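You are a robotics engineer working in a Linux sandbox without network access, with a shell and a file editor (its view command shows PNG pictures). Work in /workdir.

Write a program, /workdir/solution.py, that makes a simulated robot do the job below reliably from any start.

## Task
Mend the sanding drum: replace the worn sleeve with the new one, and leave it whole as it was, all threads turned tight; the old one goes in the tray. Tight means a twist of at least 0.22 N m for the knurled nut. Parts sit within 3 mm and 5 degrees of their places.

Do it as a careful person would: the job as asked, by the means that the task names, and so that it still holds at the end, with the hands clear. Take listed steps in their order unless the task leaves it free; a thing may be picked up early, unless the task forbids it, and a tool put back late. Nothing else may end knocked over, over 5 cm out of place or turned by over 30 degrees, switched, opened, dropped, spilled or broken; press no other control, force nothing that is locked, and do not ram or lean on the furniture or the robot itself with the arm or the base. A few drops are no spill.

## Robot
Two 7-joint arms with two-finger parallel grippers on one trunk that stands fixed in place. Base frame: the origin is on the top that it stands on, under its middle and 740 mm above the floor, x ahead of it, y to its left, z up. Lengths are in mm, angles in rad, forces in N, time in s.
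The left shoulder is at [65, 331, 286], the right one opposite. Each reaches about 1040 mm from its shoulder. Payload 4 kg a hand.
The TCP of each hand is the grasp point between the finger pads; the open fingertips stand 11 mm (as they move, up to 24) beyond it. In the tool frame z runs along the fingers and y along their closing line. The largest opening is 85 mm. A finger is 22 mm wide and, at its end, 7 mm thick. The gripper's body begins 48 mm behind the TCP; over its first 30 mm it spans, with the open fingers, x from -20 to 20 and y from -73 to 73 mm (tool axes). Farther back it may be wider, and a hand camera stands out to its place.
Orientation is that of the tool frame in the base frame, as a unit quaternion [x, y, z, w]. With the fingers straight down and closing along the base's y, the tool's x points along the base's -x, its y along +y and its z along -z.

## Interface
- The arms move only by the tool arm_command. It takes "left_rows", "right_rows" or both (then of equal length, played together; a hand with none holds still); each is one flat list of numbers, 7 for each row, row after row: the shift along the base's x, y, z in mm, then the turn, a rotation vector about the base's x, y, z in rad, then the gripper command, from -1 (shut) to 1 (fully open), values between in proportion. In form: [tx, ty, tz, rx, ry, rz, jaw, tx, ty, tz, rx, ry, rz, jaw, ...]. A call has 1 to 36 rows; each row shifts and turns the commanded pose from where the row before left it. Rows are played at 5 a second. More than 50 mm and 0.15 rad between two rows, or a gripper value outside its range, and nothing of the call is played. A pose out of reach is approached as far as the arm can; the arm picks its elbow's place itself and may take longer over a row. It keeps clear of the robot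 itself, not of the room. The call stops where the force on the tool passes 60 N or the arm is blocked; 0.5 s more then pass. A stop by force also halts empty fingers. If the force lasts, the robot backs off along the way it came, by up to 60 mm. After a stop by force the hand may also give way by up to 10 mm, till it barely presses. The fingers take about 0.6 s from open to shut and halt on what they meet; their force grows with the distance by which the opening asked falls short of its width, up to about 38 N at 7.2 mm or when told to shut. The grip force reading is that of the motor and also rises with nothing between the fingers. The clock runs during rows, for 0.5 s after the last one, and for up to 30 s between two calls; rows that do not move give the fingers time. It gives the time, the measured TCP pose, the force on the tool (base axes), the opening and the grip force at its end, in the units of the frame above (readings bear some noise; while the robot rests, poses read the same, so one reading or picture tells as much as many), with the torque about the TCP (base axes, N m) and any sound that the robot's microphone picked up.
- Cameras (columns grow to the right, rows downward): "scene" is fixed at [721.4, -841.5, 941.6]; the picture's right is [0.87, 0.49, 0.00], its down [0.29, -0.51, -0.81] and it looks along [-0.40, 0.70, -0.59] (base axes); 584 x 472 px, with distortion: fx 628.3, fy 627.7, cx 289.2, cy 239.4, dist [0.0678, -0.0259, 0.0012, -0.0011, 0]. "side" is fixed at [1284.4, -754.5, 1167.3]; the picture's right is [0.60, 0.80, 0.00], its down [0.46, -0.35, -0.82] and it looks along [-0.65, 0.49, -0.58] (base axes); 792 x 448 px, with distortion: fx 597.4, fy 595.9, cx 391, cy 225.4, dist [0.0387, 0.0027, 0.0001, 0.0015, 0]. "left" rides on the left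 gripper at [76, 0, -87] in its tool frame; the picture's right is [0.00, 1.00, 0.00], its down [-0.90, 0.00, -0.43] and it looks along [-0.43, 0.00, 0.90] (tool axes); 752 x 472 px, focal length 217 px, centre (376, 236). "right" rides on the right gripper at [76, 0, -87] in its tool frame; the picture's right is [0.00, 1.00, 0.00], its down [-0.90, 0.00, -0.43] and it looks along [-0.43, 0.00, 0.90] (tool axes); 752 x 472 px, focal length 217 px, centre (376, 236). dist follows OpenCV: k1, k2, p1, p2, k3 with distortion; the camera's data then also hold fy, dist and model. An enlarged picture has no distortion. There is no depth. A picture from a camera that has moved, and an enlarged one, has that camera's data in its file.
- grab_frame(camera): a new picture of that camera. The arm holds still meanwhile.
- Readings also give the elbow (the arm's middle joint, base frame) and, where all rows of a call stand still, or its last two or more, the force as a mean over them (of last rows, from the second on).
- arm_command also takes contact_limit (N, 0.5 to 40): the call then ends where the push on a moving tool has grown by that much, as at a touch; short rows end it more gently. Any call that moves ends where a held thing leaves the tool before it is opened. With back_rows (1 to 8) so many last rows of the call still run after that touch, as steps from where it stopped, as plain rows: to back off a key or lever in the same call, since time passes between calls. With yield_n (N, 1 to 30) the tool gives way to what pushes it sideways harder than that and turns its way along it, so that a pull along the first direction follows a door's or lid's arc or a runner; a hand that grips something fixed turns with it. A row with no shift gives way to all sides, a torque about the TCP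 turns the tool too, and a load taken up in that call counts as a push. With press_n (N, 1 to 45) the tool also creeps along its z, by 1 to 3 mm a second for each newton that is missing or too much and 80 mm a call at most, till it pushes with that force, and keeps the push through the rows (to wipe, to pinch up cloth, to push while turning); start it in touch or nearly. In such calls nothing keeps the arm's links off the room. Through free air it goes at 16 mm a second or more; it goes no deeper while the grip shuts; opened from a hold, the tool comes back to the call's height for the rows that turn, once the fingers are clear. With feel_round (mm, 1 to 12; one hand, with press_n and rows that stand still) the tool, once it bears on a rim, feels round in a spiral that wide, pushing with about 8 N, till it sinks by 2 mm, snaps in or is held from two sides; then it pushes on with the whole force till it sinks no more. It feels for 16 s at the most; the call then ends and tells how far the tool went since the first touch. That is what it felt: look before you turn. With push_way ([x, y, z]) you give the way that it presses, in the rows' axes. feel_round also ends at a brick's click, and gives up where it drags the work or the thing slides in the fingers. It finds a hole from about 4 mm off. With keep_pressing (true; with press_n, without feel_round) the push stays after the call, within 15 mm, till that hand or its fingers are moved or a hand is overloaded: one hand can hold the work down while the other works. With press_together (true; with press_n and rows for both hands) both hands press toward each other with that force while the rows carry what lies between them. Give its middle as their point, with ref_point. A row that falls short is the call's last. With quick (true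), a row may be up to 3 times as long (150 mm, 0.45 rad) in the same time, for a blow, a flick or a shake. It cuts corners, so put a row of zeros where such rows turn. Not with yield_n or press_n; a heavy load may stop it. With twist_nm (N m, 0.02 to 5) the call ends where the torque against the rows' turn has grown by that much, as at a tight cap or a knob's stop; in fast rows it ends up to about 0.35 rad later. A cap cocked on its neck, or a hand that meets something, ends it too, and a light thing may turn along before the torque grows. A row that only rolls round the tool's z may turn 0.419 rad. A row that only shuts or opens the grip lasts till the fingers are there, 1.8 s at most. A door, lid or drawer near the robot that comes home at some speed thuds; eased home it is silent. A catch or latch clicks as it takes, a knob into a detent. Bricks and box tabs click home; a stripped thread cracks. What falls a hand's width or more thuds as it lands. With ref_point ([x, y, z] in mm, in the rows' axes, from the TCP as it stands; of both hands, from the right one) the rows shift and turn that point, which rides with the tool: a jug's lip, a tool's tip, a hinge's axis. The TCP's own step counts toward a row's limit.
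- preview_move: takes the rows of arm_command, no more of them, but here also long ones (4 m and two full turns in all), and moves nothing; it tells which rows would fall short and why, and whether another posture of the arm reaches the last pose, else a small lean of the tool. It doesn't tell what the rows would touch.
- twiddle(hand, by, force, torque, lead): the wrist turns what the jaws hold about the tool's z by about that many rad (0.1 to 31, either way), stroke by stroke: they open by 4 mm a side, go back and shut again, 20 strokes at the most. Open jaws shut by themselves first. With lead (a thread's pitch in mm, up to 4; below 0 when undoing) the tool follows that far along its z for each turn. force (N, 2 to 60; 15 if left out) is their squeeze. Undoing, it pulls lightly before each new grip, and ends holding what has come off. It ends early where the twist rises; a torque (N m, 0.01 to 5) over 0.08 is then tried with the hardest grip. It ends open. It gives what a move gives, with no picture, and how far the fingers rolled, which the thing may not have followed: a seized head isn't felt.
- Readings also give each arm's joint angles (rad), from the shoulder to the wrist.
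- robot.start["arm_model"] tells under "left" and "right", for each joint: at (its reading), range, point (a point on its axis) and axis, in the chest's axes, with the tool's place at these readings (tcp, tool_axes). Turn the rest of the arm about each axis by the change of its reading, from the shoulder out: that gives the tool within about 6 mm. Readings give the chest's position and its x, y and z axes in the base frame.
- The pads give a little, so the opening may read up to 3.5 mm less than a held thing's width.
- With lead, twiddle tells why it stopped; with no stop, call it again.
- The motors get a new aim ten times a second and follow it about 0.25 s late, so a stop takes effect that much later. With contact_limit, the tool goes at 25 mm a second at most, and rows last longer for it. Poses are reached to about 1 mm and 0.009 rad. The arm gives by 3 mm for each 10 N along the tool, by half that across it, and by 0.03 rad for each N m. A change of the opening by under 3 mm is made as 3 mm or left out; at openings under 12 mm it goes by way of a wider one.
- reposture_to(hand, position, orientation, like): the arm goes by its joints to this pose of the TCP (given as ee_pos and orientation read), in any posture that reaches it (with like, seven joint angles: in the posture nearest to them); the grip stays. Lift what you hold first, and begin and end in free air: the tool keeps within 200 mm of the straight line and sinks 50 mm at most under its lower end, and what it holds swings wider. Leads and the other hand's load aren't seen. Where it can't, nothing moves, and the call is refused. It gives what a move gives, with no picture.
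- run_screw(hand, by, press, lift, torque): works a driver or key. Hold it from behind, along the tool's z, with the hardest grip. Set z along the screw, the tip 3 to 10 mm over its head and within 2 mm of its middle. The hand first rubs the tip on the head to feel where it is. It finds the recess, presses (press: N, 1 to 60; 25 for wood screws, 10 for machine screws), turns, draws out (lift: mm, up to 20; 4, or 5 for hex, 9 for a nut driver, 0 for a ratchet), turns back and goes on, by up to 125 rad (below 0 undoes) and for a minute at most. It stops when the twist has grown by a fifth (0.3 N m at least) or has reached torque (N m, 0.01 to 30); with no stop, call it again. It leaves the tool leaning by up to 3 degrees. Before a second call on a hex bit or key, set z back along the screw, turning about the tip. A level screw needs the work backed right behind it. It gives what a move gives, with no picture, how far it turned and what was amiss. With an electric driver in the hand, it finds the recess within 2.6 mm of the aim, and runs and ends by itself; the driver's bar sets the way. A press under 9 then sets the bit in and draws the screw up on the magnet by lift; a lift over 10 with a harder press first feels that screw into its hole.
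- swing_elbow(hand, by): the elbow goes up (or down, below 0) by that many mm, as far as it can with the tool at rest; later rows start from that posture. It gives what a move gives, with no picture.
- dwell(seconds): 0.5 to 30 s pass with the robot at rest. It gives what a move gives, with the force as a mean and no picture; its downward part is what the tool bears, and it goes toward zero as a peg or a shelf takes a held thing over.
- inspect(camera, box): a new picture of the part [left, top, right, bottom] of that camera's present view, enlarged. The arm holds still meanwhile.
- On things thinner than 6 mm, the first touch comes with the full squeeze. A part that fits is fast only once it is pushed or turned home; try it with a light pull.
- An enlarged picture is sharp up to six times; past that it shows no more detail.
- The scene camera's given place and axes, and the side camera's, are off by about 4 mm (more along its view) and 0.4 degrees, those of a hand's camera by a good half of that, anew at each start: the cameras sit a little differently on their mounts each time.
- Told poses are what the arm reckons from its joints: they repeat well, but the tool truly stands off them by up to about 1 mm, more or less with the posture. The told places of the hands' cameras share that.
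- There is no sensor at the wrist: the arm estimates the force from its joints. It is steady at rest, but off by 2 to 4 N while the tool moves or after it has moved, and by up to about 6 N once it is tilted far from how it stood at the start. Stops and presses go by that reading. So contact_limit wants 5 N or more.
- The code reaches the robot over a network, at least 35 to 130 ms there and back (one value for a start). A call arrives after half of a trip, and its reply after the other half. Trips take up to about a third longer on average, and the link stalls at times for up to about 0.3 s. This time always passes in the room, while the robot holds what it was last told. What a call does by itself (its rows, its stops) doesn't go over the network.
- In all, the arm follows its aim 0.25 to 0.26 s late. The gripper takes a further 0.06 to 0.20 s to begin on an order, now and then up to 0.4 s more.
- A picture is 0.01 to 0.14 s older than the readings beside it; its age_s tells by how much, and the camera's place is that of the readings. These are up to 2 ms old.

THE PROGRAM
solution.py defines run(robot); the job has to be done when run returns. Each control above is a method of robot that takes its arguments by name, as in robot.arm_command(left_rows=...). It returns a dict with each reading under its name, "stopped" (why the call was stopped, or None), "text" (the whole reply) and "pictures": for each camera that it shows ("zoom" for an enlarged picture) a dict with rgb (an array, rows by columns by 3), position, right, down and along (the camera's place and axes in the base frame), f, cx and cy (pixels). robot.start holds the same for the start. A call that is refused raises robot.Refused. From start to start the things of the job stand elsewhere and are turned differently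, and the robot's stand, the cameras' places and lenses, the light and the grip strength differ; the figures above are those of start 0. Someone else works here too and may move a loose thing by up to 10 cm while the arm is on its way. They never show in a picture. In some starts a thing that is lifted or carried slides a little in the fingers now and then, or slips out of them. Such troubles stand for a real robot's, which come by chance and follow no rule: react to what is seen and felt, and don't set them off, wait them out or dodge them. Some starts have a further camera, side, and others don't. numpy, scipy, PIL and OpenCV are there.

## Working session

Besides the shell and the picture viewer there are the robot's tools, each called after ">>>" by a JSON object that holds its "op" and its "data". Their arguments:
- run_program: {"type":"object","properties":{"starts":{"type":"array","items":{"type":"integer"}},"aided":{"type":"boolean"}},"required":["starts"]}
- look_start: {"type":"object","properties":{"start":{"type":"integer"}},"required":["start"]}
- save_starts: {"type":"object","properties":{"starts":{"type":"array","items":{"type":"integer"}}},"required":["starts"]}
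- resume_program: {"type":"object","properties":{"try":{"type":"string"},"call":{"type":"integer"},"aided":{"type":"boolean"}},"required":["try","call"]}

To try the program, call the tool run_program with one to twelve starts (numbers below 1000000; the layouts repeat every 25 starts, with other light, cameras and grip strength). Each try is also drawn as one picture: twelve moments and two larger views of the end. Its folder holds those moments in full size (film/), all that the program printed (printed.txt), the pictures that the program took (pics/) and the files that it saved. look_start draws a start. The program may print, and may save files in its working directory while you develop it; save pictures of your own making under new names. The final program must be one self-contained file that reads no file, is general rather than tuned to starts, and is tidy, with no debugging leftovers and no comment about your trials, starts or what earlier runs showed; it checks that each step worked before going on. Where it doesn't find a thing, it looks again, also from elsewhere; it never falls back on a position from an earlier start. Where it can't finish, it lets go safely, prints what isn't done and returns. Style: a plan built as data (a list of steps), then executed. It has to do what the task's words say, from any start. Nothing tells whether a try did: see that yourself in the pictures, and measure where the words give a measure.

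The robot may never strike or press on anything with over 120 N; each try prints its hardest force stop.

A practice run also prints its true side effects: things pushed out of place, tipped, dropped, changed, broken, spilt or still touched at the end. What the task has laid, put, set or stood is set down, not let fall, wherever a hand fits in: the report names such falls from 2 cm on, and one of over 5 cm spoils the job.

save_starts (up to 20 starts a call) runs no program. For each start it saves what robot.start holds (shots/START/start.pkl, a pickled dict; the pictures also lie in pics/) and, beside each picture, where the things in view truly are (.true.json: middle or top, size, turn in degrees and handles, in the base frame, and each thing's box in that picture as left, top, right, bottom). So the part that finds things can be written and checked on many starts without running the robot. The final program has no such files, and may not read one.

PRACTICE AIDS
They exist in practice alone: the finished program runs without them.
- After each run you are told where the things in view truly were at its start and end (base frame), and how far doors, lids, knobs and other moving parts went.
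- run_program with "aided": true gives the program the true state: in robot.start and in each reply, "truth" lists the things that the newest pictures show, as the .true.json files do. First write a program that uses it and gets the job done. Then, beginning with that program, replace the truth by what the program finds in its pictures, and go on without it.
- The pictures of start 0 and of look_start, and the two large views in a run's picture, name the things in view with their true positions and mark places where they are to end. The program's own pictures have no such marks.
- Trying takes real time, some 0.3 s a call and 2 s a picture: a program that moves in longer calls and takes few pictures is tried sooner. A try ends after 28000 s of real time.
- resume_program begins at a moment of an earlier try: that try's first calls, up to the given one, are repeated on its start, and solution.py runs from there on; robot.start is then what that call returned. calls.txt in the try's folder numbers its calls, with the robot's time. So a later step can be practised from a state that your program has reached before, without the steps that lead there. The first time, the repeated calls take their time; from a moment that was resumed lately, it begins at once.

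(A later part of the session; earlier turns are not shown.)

```bash
cd /workdir && grep -n "##" runs/018_start0/log.txt; sed -n 1,75p runs/018_start0/log.txt | cut -c1-230
```

```text
17:## Done: find the drum, the new sleeve and the tray.
33:## Done: measure the drum.
160:## Done: undo the nut.
176:## Done: set the nut aside.
212:## Done: set the ring aside.
252:## Done: put the worn sleeve in the tray.
298:## Done: fit the new sleeve.
335:## Done: put the ring back.
378:## Done: put the nut back.
496:## Done: tighten the nut.
498:## Done: clear the hand away.
499:## drum [149.29  80.75   0.  ] yaw 0.0 cam [ 1.59 -0.76 -3.62] calls 383 clock 662.9 real 947
   1 t=3.9 repostu l p=[105.4 121.3 960.8] yaw=109 tilt=82.3 w=85.2 g=0.1 F=[0.7, -1.6, 5.7] Tz=-0.07 j3=-0.0  
   2 t=4.8 arm_com r p=[459.4   8.3 399.3] yaw=-180 tilt=0.2 w=85.2 g=0.1 F=[0.1, -1.3, 0.3] Tz=-0.06 j3=-0.0  
   3 t=15.9 repostu r p=[169.7 -59.7 360. ] yaw=0 tilt=0.2 w=85.2 g=0.1 F=[-1.5, -0.2, 1.1] Tz=-0.27 j3=-0.1  
  > travel
   4 t=16.8 repostu r p=[169.8 -59.6 360. ] yaw=0 tilt=0.2 w=85.2 g=0.0 F=[-1.7, -0.3, 0.9] Tz=-0.29 j3=-0.1  
   5 grab_frame right [('new sleeve', [172.0, 237.0, 37.0], 0), ('guide ring', [150.0, 80.0, 139.0], 0), ('knurled nut', [150.0, 80.0, 153.0], 0), ('worn sleeve', [150.0, 80.0, 95.0], 0), ('tray_top', [140.0, -190.0, 4.0], None), 
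  > travel
   6 t=18.3 repostu r p=[179.5  25.8 359.9] yaw=0 tilt=0.3 w=85.2 g=0.1 F=[-0.2, -1.0, -0.1] Tz=-0.07 j3=-0.1  
   7 t=19.8 repostu r p=[190.3 110.1 359.7] yaw=0 tilt=0.4 w=85.2 g=0.2 F=[-0.3, -1.0, -0.6] Tz=0.07 j3=-0.0  
   8 grab_frame right 
  > travel
   9 t=22.4 repostu r p=[230.1 230.2 360.1] yaw=0 tilt=0.4 w=85.2 g=0.1 F=[0.6, -1.1, 0.5] Tz=-0.16 j3=-0.0  
  10 grab_frame right 
        spot blue in 3: [150.46  80.65 139.  ] [0. 0. 1.] score=0.78
        spot red in 3: [170.34 236.    37.  ] [0. 0. 1.] score=0.88
        spot yellow in 3: [ 135.89 -189.15   20.  ] [0.01 1.   0.  ] score=0.93
## Done: find the drum, the new sleeve and the tray.
  11 t=24.1 arm_com r p=[230.2 230.  359.8] yaw=0 tilt=0.2 w=60.0 g=0.0 F=[0.0, -0.5, 0.7] Tz=-0.16 j3=-0.0  
  > travel
  12 t=26.3 repostu r p=[190.6 155.4 359.6] yaw=29 tilt=0.1 w=60.0 g=0.1 F=[1.2, -0.5, 0.5] Tz=0.0 j3=-0.0  
  13 t=28.4 repostu r p=[150.7  81.  360.2] yaw=57 tilt=0.3 w=60.4 g=0.1 F=[-1.3, 0.0, 0.9] Tz=-0.07 j3=-0.0  
  14 t=30.2 arm_com r p=[150.8  79.9 203.7] yaw=57 tilt=0.1 w=60.4 g=0.0 F=[-1.6, -0.9, -0.3] Tz=-0.12 j3=-0.1  
  15 inspect right [('leaflet', [-196.0, 167.0, 133.0], 0)]
        fit ring: [149.12  78.98 135.38] d=[-1.34 -1.67 -3.62] tilt=[-0. -0.] share=0.85
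  > travel
  16 t=34.0 repostu r p=[150.9  80.3 205. ] yaw=0 tilt=0.1 w=60.0 g=0.1 F=[-0.3, -0.1, -0.4] Tz=-0.12 j3=0.0  
  17 inspect right 
        fit ring: [147.63  80.07 135.37] d=[-2.84 -0.58 -3.63] tilt=[-0.  0.] share=0.84
  > travel
  18 t=37.9 repostu r p=[150.4  80.1 204.9] yaw=-57 tilt=0.2 w=60.4 g=0.1 F=[-0.6, 0.2, 1.0] Tz=-0.15 j3=0.0  
  19 inspect right 
        fit ring: [147.82  81.63 135.4 ] d=[-2.64  0.98 -3.6 ] tilt=[-0.  0.] share=0.85
## Done: measure the drum.
  20 t=39.3 arm_com r p=[150.4  80.1 205. ] yaw=-57 tilt=0.2 w=50.0 g=0.1 F=[-0.5, 0.2, 0.8] Tz=-0.16 j3=0.0  
  > travel
  21 t=40.1 arm_com r p=[150.6  80.1 210.1] yaw=-57 tilt=0.2 w=50.4 g=0.2 F=[0.7, -1.7, 0.4] Tz=-0.24 j3=0.0  
  22 t=41.0 repostu r p=[149.5  80.6 209.7] yaw=-57 tilt=0.2 w=50.4 g=0.0 F=[0.7, -1.6, -0.8] Tz=-0.15 j3=0.0  
  23 t=43.2 arm_com r p=[149.2  80.1 171.1] yaw=-57 tilt=0.1 w=50.0 g=0.0 F=[0.2, -0.7, 1.5] Tz=-0.04 j3=0.0 {'contact_limit': 9} 
  24 t=44.5 arm_com r p=[149.3  80.6 171.4] yaw=-57 tilt=0.1 w=36.0 g=38.0 F=[0.0, -0.2, 1.5] Tz=-0.06 j3=0.0  
  25 t=46.4 arm_com r p=[149.6  79.6 171.9] yaw=57 tilt=0.3 w=36.0 g=37.4 F=[-4.0, -3.0, -1.6] Tz=0.07 j3=-1.5  
  26 t=47.9 arm_com r p=[149.8  79.7 172. ] yaw=57 tilt=0.2 w=50.0 g=0.0 F=[-1.6, -1.5, -1.8] Tz=0.0 j3=-1.5  
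  27 t=49.9 arm_com r p=[149.1  81.2 171.9] yaw=-57 tilt=0.3 w=50.0 g=0.1 F=[-0.9, -0.3, 0.4] Tz=-0.17 j3=0.0  
  28 t=51.1 arm_com r p=[149.2  80.9 171.8] yaw=-57 tilt=0.1 w=35.6 g=38.2 F=[-0.7, -0.4, 0.7] Tz=-0.18 j3=-0.0  
  29 t=53.1 arm_com r p=[149.   79.1 172.6] yaw=57 tilt=0.4 w=34.8 g=38.1 F=[-2.0, -5.5, 0.8] Tz=-0.2 j3=-1.5  
  30 t=54.5 arm_com r p=[149.1  79.2 172.7] yaw=57 tilt=0.4 w=50.0 g=0.2 F=[-0.4, -0.2, -1.1] Tz=-0.15 j3=-1.5  
  31 t=56.6 arm_com r p=[149.1  80.4 171.8] yaw=-57 tilt=0.7 w=50.0 g=0.0 F=[-0.5, -1.5, -0.4] Tz=-0.07 j3=-0.0  
  32 t=57.5 arm_com r p=[149.3  80.5 172. ] yaw=-57 tilt=0.1 w=50.0 g=0.0 F=[-0.4, 0.3, -0.6] Tz=-0.04 j3=-0.0  
  33 t=59.2 arm_com r p=[149.5  80.6 171.7] yaw=-57 tilt=0.2 w=35.2 g=37.7 F=[0.1, 0.1, 0.6] Tz=-0.07 j3=-0.0  
  34 t=61.2 arm_com r p=[149.6  79.8 172. ] yaw=58 tilt=0.5 w=35.2 g=36.6 F=[-6.1, -6.6, -0.7] Tz=-0.05 j3=-1.5  
  35 t=63.3 arm_com r p=[149.7  79.8 172. ] yaw=58 tilt=0.5 w=50.0 g=0.0 F=[-0.6, -0.3, -0.4] Tz=0.02 j3=-1.5  
  36 t=65.3 arm_com r p=[149.3  81.6 172.6] yaw=-57 tilt=0.7 w=50.0 g=0.2 F=[-2.0, 0.5, 0.2] Tz=-0.07 j3=-0.0  
  37 t=66.1 arm_com r p=[149.4  80.7 172.2] yaw=-57 tilt=0.2 w=50.0 g=0.0 F=[-0.7, 0.1, -0.5] Tz=-0.05 j3=-0.0  
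  38 t=67.0 arm_com r p=[149.2  80.6 172. ] yaw=-57 tilt=0.5 w=50.0 g=0.1 F=[-0.4, -0.6, 0.4] Tz=-0.07 j3=-0.0  
  39 t=67.8 arm_com r p=[149.3  80.4 173.1] yaw=-57 tilt=0.2 w=50.0 g=0.0 F=[0.4, -0.2, 0.3] Tz=-0.11 j3=-0.0  
  40 t=69.0 arm_com r p=[149.3  80.5 173. ] yaw=-57 tilt=0.3 w=35.6 g=37.7 F=[0.4, -0.1, 1.9] Tz=-0.09 j3=-0.0  
  41 t=71.0 arm_com r p=[149.7  79.8 173.9] yaw=57 tilt=0.3 w=35.6 g=37.9 F=[-2.2, -3.4, 0.0] Tz=-0.21 j3=-1.5  
  42 t=72.2 arm_com r p=[149.6  79.9 172.8] yaw=57 tilt=0.3 w=49.6 g=0.1 F=[0.1, 0.0, -0.4] Tz=-0.15 j3=-1.5  
  43 t=74.2 arm_com r p=[149.3  80.6 173.1] yaw=-57 tilt=0.5 w=49.6 g=0.0 F=[-1.3, 0.4, -0.1] Tz=-0.26 j3=-0.0  
  44 t=75.1 arm_com r p=[149.3  80.6 173.2] yaw=-57 tilt=0.1 w=49.6 g=0.1 F=[-1.5, 0.4, -1.4] Tz=-0.24 j3=-0.0  
  45 t=76.6 arm_com r p=[149.6  80.7 173.1] yaw=-57 tilt=0.1 w=36.0 g=37.2 F=[-1.1, 0.6, -1.2] Tz=-0.27 j3=-0.0  
  46 t=78.6 arm_com r p=[149.5  79.8 173.4] yaw=57 tilt=0.3 w=36.0 g=37.4 F=[-3.6, -1.7, -0.1] Tz=-0.15 j3=-1.5  
  47 t=79.6 arm_com r p=[149.9  80.1 173.3] yaw=57 tilt=0.4 w=50.0 g=0.1 F=[-1.3, -0.3, 1.6] Tz=-0.16 j3=-1.5  
  48 t=81.7 arm_com r p=[149.5  80.  173.5] yaw=-58 tilt=0.4 w=50.0 g=0.0 F=[-0.9, 0.3, 0.6] Tz=-0.19 j3=-0.0  
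  49 t=82.5 arm_com r p=[148.9  80.8 173.4] yaw=-57 tilt=0.3 w=50.0 g=0.0 F=[0.3, 0.7, 0.8] Tz=-0.13 j3=-0.0  
  50 t=83.3 arm_com r p=[149.7  81.3 174.3] yaw=-57 tilt=0.2 w=49.6 g=0.1 F=[-1.1, -0.9, -0.3] Tz=-0.13 j3=-0.0  
  51 t=84.2 arm_com r p=[148.7  80.5 173.1] yaw=-57 tilt=0.2 w=50.0 g=0.0 F=[-1.5, -1.8, -1.2] Tz=-0.18 j3=-0.0  
  52 t=85.0 arm_com r p=[150.3  80.  173.9] yaw=-57 tilt=0.3 w=49.6 g=0.0 F=[-1.5, -1.1, -0.8] Tz=-0.26 j3=-0.0  
  53 t=86.7 arm_com r p=[149.4  80.7 174.4] yaw=-57 tilt=0.3 w=36.0 g=37.9 F=[-2.5, -2.5, 0.1] Tz=-0.2 j3=-0.0  
  54 t=88.7 arm_com r p=[149.4  79.5 175. ] yaw=58 tilt=0.4 w=36.0 g=37.8 F=[-4.1, -5.7, 1.1] Tz=-0.24 j3=-1.5  
  55 t=90.6 arm_com r p=[149.5  79.6 175.1] yaw=58 tilt=0.4 w=50.0 g=0.0 F=[-0.8, -0.4, 0.0] Tz=-0.23 j3=-1.5  
  56 t=92.6 arm_com r p=[149.7  80.7 174.4] yaw=-58 tilt=0.9 w=50.0 g=0.0 F=[-0.7, -0.6, -0.5] Tz=-0.19 j3=-0.0  
  57 t=93.4 arm_com r p=[149.4  80.2 174.2] yaw=-57 tilt=0.2 w=50.0 g=0.0 F=[-0.6, -0.7, 0.2] Tz=-0.22 j3=-0.0  
  58 t=94.2 arm_com r p=[149.   81.3 174.2] yaw=-57 tilt=0.3 w=50.0 g=0.1 F=[-0.8, -2.0, 0.1] Tz=-0.25 j3=-0.0  
  59 t=95.1 arm_com r p=[149.9  80.5 174.1] yaw=-57 tilt=0.1 w=50.0 g=0.1 F=[-0.4, 0.2, 1.2] Tz=-0.23 j3=-0.0  
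  60 t=96.8 arm_com r p=[149.7  80.3 173.9] yaw=-57 tilt=0.0 w=35.6 g=37.9 F=[0.5, -0.4, 0.9] Tz=-0.25 j3=-0.0  
```

```bash
cd /workdir && cat dv.py; ls runs/018_start0 | head -20; ls runs/018_start0/pics | wc -l; tail -5 runs/018_start0/calls.txt | cut -c1-200; ls -la --time-style=full-iso runs/018_start0/pics | head -30
```

```text
import glob,json,pickle,time,sys,os
exec(''.join(open(f).read() for f in sorted(glob.glob('/workdir/src/[a-e]_*.py'))))
np.set_printoptions(precision=2,suppress=True,linewidth=200)
def picfile(run,n):
    ns=[int(x[-7:-4]) for x in sorted(glob.glob(f'/workdir/runs/{run}/p[0-9]*.pkl'))]
    fs=[x for x in sorted(glob.glob(f'/workdir/runs/{run}/pics/*.png'),key=lambda x:int(x.split('/')[-1].split('_')[0])) if '/000_' not in x]
    return fs[len(fs)-len(ns)+ns.index(n)]
def getview(run,n):
    d=pickle.load(open(f'/workdir/runs/{run}/p{n:03d}.pkl','rb'))
    f=picfile(run,n)
    pic=dict(d['pic'],rgb=cv2.imread(f)[...,::-1].copy())
    hand=f.endswith(('zoom.png','left.png','right.png'))
    cast=d['cast'] if d['cast'] is not None and hand else colour_cast(pic['rgb'])
    return View(pic,cast,d['tool'][1]@d['shift'] if hand else 0),pic,d
def draw(pic,view,items,name,k=2):
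    im=cv2.resize(pic['rgb'][...,::-1],None,fx=k,fy=k,interpolation=cv2.INTER_CUBIC)
    for part,pose in items:
        pts,n=silhouette(view,part,pose); px=view.project(pts)
        g,f=edge_gaps(view,part.colour,px,n,8)
        for p,nn,gg,ff in zip(px,n,g,f):
            cv2.circle(im,tuple(np.round(((p+.5)*k-.5)*8).astype(int)),12,(0,255,0),-1,cv2.LINE_AA,3)
            if ff: cv2.circle(im,tuple(np.round(((p+nn*gg+.5)*k-.5)*8).astype(int)),10,(0,255,255),-1,cv2.LINE_AA,3)
    cv2.imwrite(name,im)
bench.png
calls.txt
film
film.png
log.txt
p005.pkl
p008.pkl
p010.pkl
p015.pkl
p017.pkl
p019.pkl
p148.pkl
p153.pkl
p158.pkl
p161.pkl
p166.pkl
p171.pkl
p174.pkl
p185.pkl
p191.pkl
84
379 647.6 s arm_command
380 659.6 s twiddle
381 660.9 s arm_command
382 661.1 s inspect
383 662.9 s arm_command
total 20168
drwxr-xr-x 2 agent agent   4096 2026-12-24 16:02:39.039706824 +0000 .
drwxr-xr-x 4 agent agent   4096 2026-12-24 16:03:03.350250300 +0000 ..
-rw-r--r-- 1 agent agent    192 1970-01-01 00:00:00.000000000 +0000 000_left.json
-rw-r--r-- 1 agent agent 470998 1970-01-01 00:00:00.000000000 +0000 000_left.png
-rw-r--r-- 1 agent agent    189 1970-01-01 00:00:00.000000000 +0000 000_right.json
-rw-r--r-- 1 agent agent 501355 1970-01-01 00:00:00.000000000 +0000 000_right.png
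-rw-r--r-- 1 agent agent    274 1970-01-01 00:00:00.000000000 +0000 000_scene.json
-rw-r--r-- 1 agent agent 446184 1970-01-01 00:00:00.000000000 +0000 000_scene.png
-rw-r--r-- 1 agent agent    273 1970-01-01 00:00:00.000000000 +0000 000_side.json
-rw-r--r-- 1 agent agent 461655 1970-01-01 00:00:00.000000000 +0000 000_side.png
-rw-r--r-- 1 agent agent    194 1970-01-01 00:00:00.000000000 +0000 006_right.json
-rw-r--r-- 1 agent agent 502000 1970-01-01 00:00:00.000000000 +0000 006_right.png
-rw-r--r-- 1 agent agent    196 1970-01-01 00:00:00.000000000 +0000 009_right.json
-rw-r--r-- 1 agent agent 500336 1970-01-01 00:00:00.000000000 +0000 009_right.png
-rw-r--r-- 1 agent agent    192 1970-01-01 00:00:00.000000000 +0000 012_right.json
-rw-r--r-- 1 agent agent 496572 1970-01-01 00:00:00.000000000 +0000 012_right.png
-rw-r--r-- 1 agent agent    198 1970-01-01 00:00:00.000000000 +0000 018_zoom.json
-rw-r--r-- 1 agent agent 491932 1970-01-01 00:00:00.000000000 +0000 018_zoom.png
-rw-r--r-- 1 agent agent    195 1970-01-01 00:00:00.000000000 +0000 021_zoom.json
-rw-r--r-- 1 agent agent 495214 1970-01-01 00:00:00.000000000 +0000 021_zoom.png
-rw-r--r-- 1 agent agent    197 1970-01-01 00:00:00.000000000 +0000 023_zoom.json
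-rw-r--r-- 1 agent agent 493750 1970-01-01 00:00:00.000000000 +0000 023_zoom.png
-rw-r--r-- 1 agent agent    197 1970-01-01 00:00:00.000000000 +0000 178_zoom.json
-rw-r--r-- 1 agent agent 478021 1970-01-01 00:00:00.000000000 +0000 178_zoom.png
-rw-r--r-- 1 agent agent    196 1970-01-01 00:00:00.000000000 +0000 183_right.json
-rw-r--r-- 1 agent agent 502642 1970-01-01 00:00:00.000000000 +0000 183_right.png
-rw-r--r-- 1 agent agent    199 1970-01-01 00:00:00.000000000 +0000 189_zoom.json
-rw-r--r-- 1 agent agent 486898 1970-01-01 00:00:00.000000000 +0000 189_zoom.png
-rw-r--r-- 1 agent agent    198 1970-01-01 00:00:00.000000000 +0000 192_zoom.json
```

```bash
cd /workdir && sed -n 140,300p runs/018_start0/log.txt | cut -c1-250
```

```text
 125 t=186.5 arm_com r p=[149.6  81.  179.1] yaw=-57 tilt=0.1 w=50.0 g=0.1 F=[-0.1, -0.2, 1.5] Tz=-0.18 j3=-0.0  
 126 t=187.4 arm_com r p=[148.8  80.1 180.2] yaw=-57 tilt=0.1 w=50.0 g=0.0 F=[-0.6, 0.1, 1.3] Tz=-0.16 j3=-0.0  
 127 t=188.2 arm_com r p=[149.6  80.7 180.1] yaw=-58 tilt=0.4 w=49.6 g=0.1 F=[-0.9, 0.0, 0.2] Tz=-0.18 j3=-0.0  
 128 t=189.0 arm_com r p=[149.2  81.3 179.7] yaw=-57 tilt=0.1 w=49.6 g=0.1 F=[-1.2, -0.4, 0.6] Tz=-0.12 j3=-0.0  
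 129 t=190.3 arm_com r p=[149.2  81.1 179.9] yaw=-57 tilt=0.1 w=36.0 g=37.7 F=[-1.1, -1.5, 3.2] Tz=-0.13 j3=-0.0  
 130 t=192.2 arm_com r p=[149.   79.2 180.6] yaw=58 tilt=0.5 w=36.0 g=37.9 F=[-1.4, -5.9, 3.7] Tz=-0.25 j3=-1.5  
 131 t=193.9 arm_com r p=[148.9  79.2 180.6] yaw=58 tilt=0.6 w=50.0 g=0.0 F=[-2.0, -0.1, -0.2] Tz=-0.22 j3=-1.5  
 132 t=195.9 arm_com r p=[148.8  81.  179.7] yaw=-57 tilt=0.8 w=50.0 g=0.1 F=[-1.2, -0.7, 0.3] Tz=-0.22 j3=-0.0  
 133 t=196.7 arm_com r p=[149.4  80.3 180.2] yaw=-57 tilt=0.2 w=50.0 g=0.0 F=[-0.3, -0.3, -1.6] Tz=-0.25 j3=-0.0  
 134 t=197.6 arm_com r p=[149.8  80.9 180.2] yaw=-57 tilt=0.2 w=50.0 g=0.0 F=[-0.1, -0.2, -0.8] Tz=-0.26 j3=-0.0  
 135 t=199.1 arm_com r p=[149.4  80.8 180.5] yaw=-57 tilt=0.3 w=36.0 g=37.8 F=[-0.7, -0.1, -0.8] Tz=-0.27 j3=-0.0  
 136 t=201.2 arm_com r p=[149.4  79.6 181. ] yaw=57 tilt=0.3 w=36.0 g=38.1 F=[-5.6, -5.2, 0.3] Tz=-0.31 j3=-1.5  
 137 t=202.5 arm_com r p=[149.4  79.7 181. ] yaw=57 tilt=0.3 w=36.0 g=37.5 F=[-6.1, -4.6, -0.4] Tz=-0.3 j3=-1.5 {'contact_limit': 7} ["stopped in row 3 (right hand): the force on the tool changed by as much as was asked; the commanded pose now lies o
 138 t=204.4 arm_com r p=[149.7  79.8 181.1] yaw=58 tilt=0.3 w=50.0 g=0.1 F=[-2.0, 0.1, 0.1] Tz=-0.33 j3=-1.5  
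 139 t=206.4 arm_com r p=[149.3  81.3 181. ] yaw=-57 tilt=0.7 w=50.0 g=0.0 F=[-1.8, -0.7, 0.7] Tz=-0.1 j3=-0.0  
 140 t=207.3 arm_com r p=[149.6  80.2 181.5] yaw=-57 tilt=0.3 w=50.0 g=0.1 F=[-1.0, 0.1, 0.0] Tz=-0.21 j3=-0.0  
 141 t=209.0 arm_com r p=[149.6  80.3 181.5] yaw=-57 tilt=0.3 w=35.6 g=37.6 F=[-1.0, -0.1, 0.2] Tz=-0.19 j3=-0.0  
 142 t=211.0 arm_com r p=[149.9  80.4 182.6] yaw=57 tilt=0.3 w=34.8 g=35.8 F=[-1.2, -1.9, 3.5] Tz=-0.29 j3=-1.5  
 143 t=212.4 arm_com r p=[150.3  80.3 188.3] yaw=57 tilt=0.5 w=34.8 g=35.3 F=[-1.2, -0.9, -1.3] Tz=-0.33 j3=-1.5 {'contact_limit': 7} 
 144 t=213.8 arm_com r p=[149.6  79.9 233.2] yaw=57 tilt=0.5 w=34.8 g=35.3 F=[-0.2, 0.8, -1.2] Tz=-0.23 j3=-1.6  
## Done: undo the nut.
  > free_place nut
  < free_place [  0.  140.    8.5] cpu 0.0
  > travel
 145 t=218.7 repostu r p=[ 74.8 109.7 233. ] yaw=51 tilt=0.3 w=34.8 g=35.5 F=[-1.2, -0.8, -1.3] Tz=-0.03 j3=-0.0  
 146 t=220.3 repostu r p=[ -0.4 139.9 233.3] yaw=45 tilt=0.3 w=34.8 g=35.3 F=[-2.0, -0.3, -0.4] Tz=-0.18 j3=-0.0  
 147 t=222.2 arm_com r p=[  0.6 140.1  70.1] yaw=45 tilt=0.4 w=34.8 g=35.4 F=[-2.2, 1.0, -0.5] Tz=-0.03 j3=-0.0  
  > measure_hold
 148 inspect right [('knurled nut', [1.0, 140.0, 52.0], 0)]
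        fit nut: [ -0.75 139.7   50.64] d=[-1.32 -0.27 -1.96] tilt=[1.68 1.58] share=0.96
        fit nut's bore: [ -0.56 139.92  51.26] d=[0.19 0.21 0.62] tilt=[1.27 1.31] share=1.00
  < measure_hold (array([-0.84, -0.76, 18.84]), array([1.48, 0.2 ])) cpu 0.0
 149 t=223.2 arm_com r p=[  0.4 139.5  70.8] yaw=45 tilt=1.6 w=34.8 g=35.7 F=[-1.5, 0.1, -1.5] Tz=0.0 j3=-0.0  
 150 t=226.5 arm_com r p=[  0.7 139.6  27. ] yaw=45 tilt=1.5 w=34.8 g=35.1 F=[-0.8, -0.5, 3.1] Tz=-0.09 j3=-0.0 {'contact_limit': 7.0} ["stopped in row 13 (right hand): the force on the tool changed by as much as was asked; the commanded pose now lie
 151 t=227.7 arm_com r p=[  0.7 139.5  26.9] yaw=45 tilt=1.5 w=50.4 g=0.1 F=[-1.1, -0.6, 2.6] Tz=-0.09 j3=-0.0  
 152 t=228.9 arm_com r p=[  1.3 139.5  72.5] yaw=45 tilt=1.5 w=50.4 g=0.2 F=[0.4, -1.0, -1.3] Tz=-0.11 j3=-0.0  
## Done: set the nut aside.
  > free_place ring
  < free_place [220. -40.   6.] cpu 0.0
 153 grab_frame right [('knurled nut', [2.0, 140.0, 9.0], 0)]
        spot yellow in 1: [ 123.44 -196.36   20.  ] [-0.01  1.    0.  ] score=0.62
        spot red in 1: None None score=0.00
  > plan_grip ring
  < plan_grip (np.float64(0.32104891309989125), np.float64(0.0), np.float64(45.00000000000001)) cpu 0.0
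 154 t=230.3 arm_com r p=[  1.3 139.5  72.1] yaw=45 tilt=1.5 w=74.4 g=0.1 F=[0.1, -1.2, -1.5] Tz=-0.13 j3=-0.0  
  > travel
 155 t=231.7 arm_com r p=[  0.7 139.9 205. ] yaw=45 tilt=1.6 w=74.4 g=0.1 F=[-0.5, -1.4, 0.4] Tz=-0.12 j3=-0.0  
 156 t=233.1 repostu r p=[ 76.  110.  205.2] yaw=45 tilt=0.8 w=74.4 g=0.1 F=[-1.4, 0.0, 1.7] Tz=-0.17 j3=-0.0  
 157 t=234.5 repostu r p=[149.5  80.7 204.7] yaw=45 tilt=0.1 w=74.4 g=0.1 F=[-1.7, 0.0, 1.5] Tz=-0.05 j3=-0.0  
 158 inspect right 
        fit ring: [148.92  80.72 138.92] d=[-0.37 -0.02 -0.08] tilt=[-0. -0.] share=1.00
 159 t=237.3 arm_com r p=[148.8  81.  155.7] yaw=45 tilt=0.1 w=74.4 g=0.0 F=[-0.5, 1.1, -0.3] Tz=0.03 j3=-0.0 {'contact_limit': 9} 
 160 t=239.0 arm_com r p=[149.2  80.5 155.9] yaw=45 tilt=0.2 w=56.0 g=37.3 F=[0.5, 1.5, 1.4] Tz=0.05 j3=-0.0  
  > measure_hold
 161 inspect right 
        fit ring: [148.85  80.94 139.06] d=[-0.37  0.4   0.16] tilt=[-0.57 -0.33] share=0.91
  < measure_hold (array([ 0.02, -0.54, 16.84]), array([-0.48, -0.23])) cpu 0.0
 162 t=240.6 arm_com r p=[149.4  80.2 202.3] yaw=45 tilt=0.2 w=56.0 g=38.2 F=[-0.2, 0.6, -0.6] Tz=-0.12 j3=-0.0  
  > free_place ring
  < free_place [220. -40.   6.] cpu 0.0
  > travel
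 163 t=241.5 arm_com r p=[149.   80.7 231.9] yaw=45 tilt=0.2 w=56.0 g=38.2 F=[-1.1, -0.2, -0.2] Tz=-0.08 j3=-0.0  
 164 t=244.7 repostu r p=[221.  -40.3 232.2] yaw=75 tilt=0.5 w=56.0 g=37.9 F=[-1.0, 0.9, -1.1] Tz=-0.11 j3=-0.1  
 165 t=246.5 arm_com r p=[220.  -39.6  68.1] yaw=75 tilt=0.5 w=56.0 g=37.1 F=[-0.2, -0.4, 3.2] Tz=-0.03 j3=-0.0  
  > measure_hold
 166 inspect right [('guide ring', [220.0, -40.0, 51.0], 0)]
        fit ring: [219.18 -39.55  51.04] d=[-0.2  -0.03 -0.22] tilt=[0.42 0.27] share=0.94
  < measure_hold (array([-0.06, -0.72, 17.06]), array([0.  , 0.05])) cpu 0.0
 167 t=247.5 arm_com r p=[220.  -41.1  67.7] yaw=75 tilt=0.2 w=56.0 g=37.8 F=[-0.6, -0.9, 0.0] Tz=-0.05 j3=-0.0  
 168 t=250.8 arm_com r p=[221.1 -40.7  23.2] yaw=75 tilt=0.0 w=56.0 g=37.8 F=[-0.7, -1.6, 2.5] Tz=-0.01 j3=-0.0 {'contact_limit': 7.0} ["stopped in row 13 (right hand): the force on the tool changed by as much as was asked; the commanded pose now lie
 169 t=251.8 arm_com r p=[221.1 -40.6  23.2] yaw=75 tilt=0.0 w=74.0 g=0.0 F=[-0.7, -1.3, 2.1] Tz=-0.01 j3=-0.0  
 170 t=253.1 arm_com r p=[220.8 -41.4  68.5] yaw=75 tilt=0.0 w=74.0 g=0.1 F=[-0.1, -0.6, -1.5] Tz=-0.07 j3=-0.0  
## Done: set the ring aside.
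 171 grab_frame right [('guide ring', [221.0, -41.0, 6.0], 0)]
        spot yellow in 1: None None score=0.00
        spot red in 1: None None score=0.00
        spot brass in 1: None None score=0.00
  > plan_grip worn sleeve
  < plan_grip (np.float64(3.427411963216677), np.float64(-19.646597171486896), np.float64(75.0)) cpu 0.1
  > travel
 172 t=254.8 arm_com r p=[220.4 -40.7 204.3] yaw=75 tilt=0.1 w=74.0 g=0.0 F=[-1.8, -0.3, 0.9] Tz=0.04 j3=-0.1  
 173 t=257.2 repostu r p=[148.6  80.6 204.7] yaw=75 tilt=20.0 w=74.0 g=0.0 F=[-2.2, -0.8, 1.1] Tz=0.01 j3=-0.0  
 174 inspect right [('rubber core', [150.0, 80.0, 96.0], 0)]
        fit worn sleeve: [149.64  80.85  95.02] d=[0.35 0.11 0.02] tilt=[-0.  0.] share=0.93
 175 t=258.2 arm_com r p=[150.3  81.4 205.2] yaw=75 tilt=20.0 w=74.0 g=0.1 F=[-2.3, -0.3, -0.3] Tz=0.1 j3=-0.0  
 176 t=259.1 arm_com r p=[149.4  80.7 204.1] yaw=75 tilt=20.3 w=74.0 g=0.0 F=[-0.9, 0.5, -0.5] Tz=0.05 j3=-0.0  
 177 t=259.9 arm_com r p=[149.9  81.2 205.8] yaw=75 tilt=19.9 w=74.0 g=0.1 F=[-2.2, 1.1, -0.5] Tz=0.08 j3=-0.0  
 178 t=260.7 arm_com r p=[149.2  80.7 204.3] yaw=75 tilt=19.9 w=74.0 g=0.0 F=[-0.7, 0.0, 0.2] Tz=0.0 j3=-0.0  
 179 t=264.8 arm_com r p=[149.7  80.3 123.7] yaw=75 tilt=20.0 w=74.0 g=0.1 F=[-0.8, -0.9, -0.2] Tz=0.04 j3=-0.0 {'contact_limit': 9} 
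 180 t=265.6 arm_com r p=[149.2  80.9 123.7] yaw=75 tilt=20.5 w=74.0 g=0.0 F=[-1.2, -0.6, -0.3] Tz=-0.01 j3=-0.0  
 181 t=266.4 arm_com r p=[150.   81.6 125.1] yaw=75 tilt=19.6 w=74.0 g=0.0 F=[-1.0, 0.5, -0.5] Tz=0.08 j3=-0.0  
 182 t=267.3 arm_com r p=[149.8  80.2 123.9] yaw=75 tilt=20.0 w=74.0 g=0.0 F=[-0.7, 0.8, 1.6] Tz=0.01 j3=-0.0  
 183 t=268.1 arm_com r p=[148.8  81.2 123.4] yaw=75 tilt=20.2 w=74.0 g=0.0 F=[-1.8, 1.1, 0.9] Tz=0.05 j3=-0.0  
 184 t=269.8 arm_com r p=[149.3  81.  123.9] yaw=75 tilt=20.2 w=50.0 g=21.2 F=[-0.5, 0.5, 0.7] Tz=-0.02 j3=-0.0  
  > measure_hold
 185 inspect right [('worn sleeve', [149.0, 80.0, 95.0], 0)]
        fit worn sleeve: [148.03  78.33  94.36] d=[-1.24 -2.6  -0.54] tilt=[0.18 0.91] share=0.60
  < measure_hold (array([ 7.48, -0.54, 28.72]), array([-18.93,  -0.08])) cpu 0.0
 186 t=272.8 arm_com r p=[149.1  81.  245. ] yaw=75 tilt=20.1 w=50.0 g=21.0 F=[-0.8, -1.3, -2.0] Tz=-0.17 j3=-0.0  
  > travel
 187 t=273.7 arm_com r p=[149.   81.3 275. ] yaw=75 tilt=20.1 w=50.0 g=20.9 F=[0.0, 0.0, -0.7] Tz=-0.18 j3=-0.0  
 188 t=275.8 repostu r p=[143.5 -53.8 275.2] yaw=52 tilt=19.6 w=50.0 g=21.4 F=[-1.2, -0.3, 0.3] Tz=0.03 j3=0.0  
 189 t=277.4 repostu r p=[ 138.  -188.7  275.3] yaw=30 tilt=19.2 w=50.0 g=20.9 F=[0.1, 1.6, 1.0] Tz=-0.22 j3=0.0  
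 190 t=279.1 arm_com r p=[ 138.7 -187.9  130.6] yaw=30 tilt=19.3 w=50.0 g=20.8 F=[-2.4, -0.3, 1.0] Tz=-0.06 j3=-0.0  
  > measure_hold
 191 inspect right [('worn sleeve', [138.0, -188.0, 102.0], 1)]
        fit worn sleeve: [ 138.45 -187.98  101.24] d=[2.14 0.65 0.22] tilt=[ 2.35 -0.1 ] share=0.80
  < measure_hold (array([ 9.46, -0.03, 27.8 ]), array([-17.05,   1.21])) cpu 0.0
 192 t=280.1 arm_com r p=[ 134.4 -188.7  130.6] yaw=30 tilt=17.6 w=50.0 g=21.2 F=[0.1, 0.7, 0.2] Tz=-0.06 j3=-0.0  
 193 t=284.2 arm_com r p=[ 135.1 -189.6   70.7] yaw=30 tilt=17.6 w=50.0 g=21.0 F=[-1.7, -0.2, 1.2] Tz=-0.14 j3=-0.0 {'contact_limit': 7.0} ["stopped in row 17 (right hand): the force on the tool changed by as much as was asked; the commanded pose now
 194 t=285.4 arm_com r p=[ 135.2 -189.7   70.7] yaw=30 tilt=17.6 w=74.4 g=0.0 F=[-1.8, -0.5, 1.4] Tz=-0.16 j3=-0.0  
 195 t=286.6 arm_com r p=[ 135.  -189.1  116.2] yaw=30 tilt=17.4 w=74.4 g=0.1 F=[-3.4, -0.9, -0.5] Tz=-0.18 j3=-0.0  
## Done: put the worn sleeve in the tray.
 196 grab_frame right [('worn sleeve', [136.0, -190.0, 41.0], 0)]
        spot red in 1: None None score=0.00
        spot brass in 1: None None score=0.00
        spot blue in 1: None None score=0.00
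  > plan_grip new sleeve
  < plan_grip (np.float64(1.4009577241807467), np.float64(0.0), np.float64(0.0)) cpu 0.0
  > travel
 197 t=288.1 arm_com r p=[ 134.5 -189.5  235.6] yaw=30 tilt=17.3 w=74.4 g=0.1 F=[-0.2, 0.1, -0.4] Tz=-0.17 j3=-0.0  
 198 t=290.1 repostu r p=[147.  -47.4 235.8] yaw=20 tilt=11.7 w=74.4 g=0.2 F=[-0.1, -0.9, 0.8] Tz=-0.16 j3=-0.0  
 199 t=291.9 repostu r p=[158.2  94.1 235.7] yaw=10 tilt=6.0 w=74.4 g=0.0 F=[-1.8, -0.5, -1.1] Tz=-0.07 j3=-0.0  
 200 t=294.1 repostu r p=[170.1 236.6 236.5] yaw=0 tilt=0.2 w=74.4 g=0.0 F=[-1.0, -0.7, -0.6] Tz=-0.26 j3=0.0  
 201 t=295.7 arm_com r p=[170.6 235.1 110.1] yaw=0 tilt=0.2 w=74.4 g=0.0 F=[-0.9, -1.3, 1.1] Tz=-0.06 j3=0.0  
 202 inspect right 
        fit new sleeve: [171.08 238.22  36.93] d=[ 0.74  2.22 -0.07] tilt=[0. 0.] share=1.00
 203 t=296.8 arm_com r p=[170.7 238.4 109.9] yaw=-0 tilt=0.4 w=74.0 g=0.1 F=[-1.8, -0.3, -0.4] Tz=-0.05 j3=0.0  
 204 t=297.6 arm_com r p=[170.6 238.5 110.8] yaw=0 tilt=0.1 w=74.4 g=0.1 F=[-0.2, -0.8, 1.0] Tz=-0.14 j3=0.0  
 205 t=300.1 arm_com r p=[171.3 237.9  65.4] yaw=-0 tilt=0.2 w=74.0 g=0.1 F=[0.3, -0.2, 1.5] Tz=-0.17 j3=0.0 {'contact_limit': 9} 
 206 t=300.9 arm_com r p=[171.1 238.1  66.1] yaw=0 tilt=0.1 w=74.4 g=0.0 F=[0.4, 0.3, 1.5] Tz=-0.19 j3=0.0  
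 207 t=302.1 arm_com r p=[171.3 238.5  66.6] yaw=0 tilt=0.5 w=50.4 g=21.5 F=[-0.9, -0.3, -0.6] Tz=-0.13 j3=-0.0  
  > measure_hold
 208 inspect right [('new sleeve', [172.0, 239.0, 37.0], 0)]
        fit new sleeve: [169.23 239.44  35.47] d=[-1.89  1.11 -2.14] tilt=[-1.43 -0.04] share=0.86
  < measure_hold (array([-1.88, -1.13, 31.14]), array([-1.77,  0.38])) cpu 0.0
 209 t=303.7 arm_com r p=[170.9 238.6 111.7] yaw=0 tilt=0.4 w=50.4 g=21.3 F=[-1.9, -0.8, -1.2] Tz=-0.07 j3=0.0  
  > travel
 210 t=305.4 arm_com r p=[170.9 238.  276.6] yaw=0 tilt=0.5 w=50.4 g=21.6 F=[-0.3, 0.2, -0.9] Tz=-0.1 j3=0.0  
 211 t=307.1 repostu r p=[161.9 159.2 277.3] yaw=0 tilt=1.0 w=50.4 g=20.9 F=[-0.5, 0.3, -0.5] Tz=-0.25 j3=-0.0  
 212 t=308.6 repostu r p=[152.1  79.2 277.3] yaw=0 tilt=2.0 w=50.4 g=20.9 F=[-0.9, 1.3, 0.6] Tz=-0.06 j3=-0.0  
 213 t=309.7 arm_com r p=[151.6  80.6 246.5] yaw=0 tilt=1.4 w=50.4 g=21.0 F=[-0.5, -0.6, 1.3] Tz=-0.28 j3=-0.0  
  > measure_hold
 214 inspect right [('new sleeve', [152.0, 80.0, 217.0], 1)]
        fit new sleeve: [148.91  81.08 215.54] d=[-0.07 -0.46  0.13] tilt=[-0.92  0.32] share=0.85
  < measure_hold (array([-1.95, -0.67, 31.01]), array([-2.3 ,  0.02])) cpu 0.0
 215 t=310.7 arm_com r p=[152.7  79.7 246.6] yaw=0 tilt=2.5 w=50.4 g=21.7 F=[-1.7, 0.0, 0.3] Tz=-0.31 j3=-0.0  
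 216 t=311.7 arm_com r p=[152.9  79.9 203.5] yaw=0 tilt=2.5 w=50.4 g=21.3 F=[-1.0, 0.4, 0.4] Tz=-0.05 j3=-0.0  
 217 t=312.5 arm_com r p=[152.1  80.9 204.6] yaw=-0 tilt=2.1 w=50.4 g=21.8 F=[-0.9, -0.1, -0.5] Tz=-0.04 j3=-0.0  
 218 t=313.4 arm_com r p=[152.8  80.1 203.6] yaw=0 tilt=2.3 w=50.4 g=21.5 F=[-1.1, -1.1, 0.0] Tz=-0.09 j3=-0.0  
 219 t=314.2 arm_com r p=[152.8  80.  204.4] yaw=0 tilt=2.5 w=50.4 g=21.4 F=[-1.5, -1.2, -0.5] Tz=-0.1 j3=-0.0  
 220 t=315.9 arm_com r p=[152.6  79.5 196.9] yaw=0 tilt=2.5 w=50.4 g=21.4 F=[0.1, -0.2, -0.8] Tz=-0.04 j3=-0.0 {'contact_limit': 7.0} ["stopped in row 5 (right hand): the force on the tool changed by as much as was asked; the commanded pose now lies 
 221 t=328.6 arm_com r p=[150.4  79.8 123.8] yaw=0 tilt=2.9 w=50.4 g=21.1 F=[-0.1, -0.5, 2.3] Tz=0.02 j3=-0.0 {'press_n': 10, 'feel_round': 3, 'push_way': [0, 0, -1]} ['the right tool went since the first touch: [-2.1, -0.2, -67.2]', 'stopped in row 
 222 t=329.4 arm_com r p=[150.3  79.8 123.8] yaw=0 tilt=2.9 w=50.4 g=20.7 F=[-0.4, -1.8, 6.4] Tz=0.02 j3=-0.0 {'contact_limit': 7.0} 
 223 t=331.1 arm_com r p=[150.3  79.8 123.7] yaw=0 tilt=2.9 w=74.4 g=0.1 F=[0.0, -0.3, 1.6] Tz=0.01 j3=-0.0  
 224 t=332.8 arm_com r p=[150.4  79.9 204.2] yaw=0 tilt=2.8 w=74.4 g=0.0 F=[-0.6, -1.4, -2.3] Tz=-0.2 j3=-0.0  
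 225 inspect right [('new sleeve', [150.0, 79.0, 95.0], 0)]
        fit new sleeve: [149.34  80.05  94.65] d=[ 0.05 -0.7  -0.35] tilt=[-0.  0.] share=0.95
## Done: fit the new sleeve.
 226 grab_frame right 
        spot brass in 1: [  5.13 140.25   8.5 ] [0. 0. 1.] score=0.83
```

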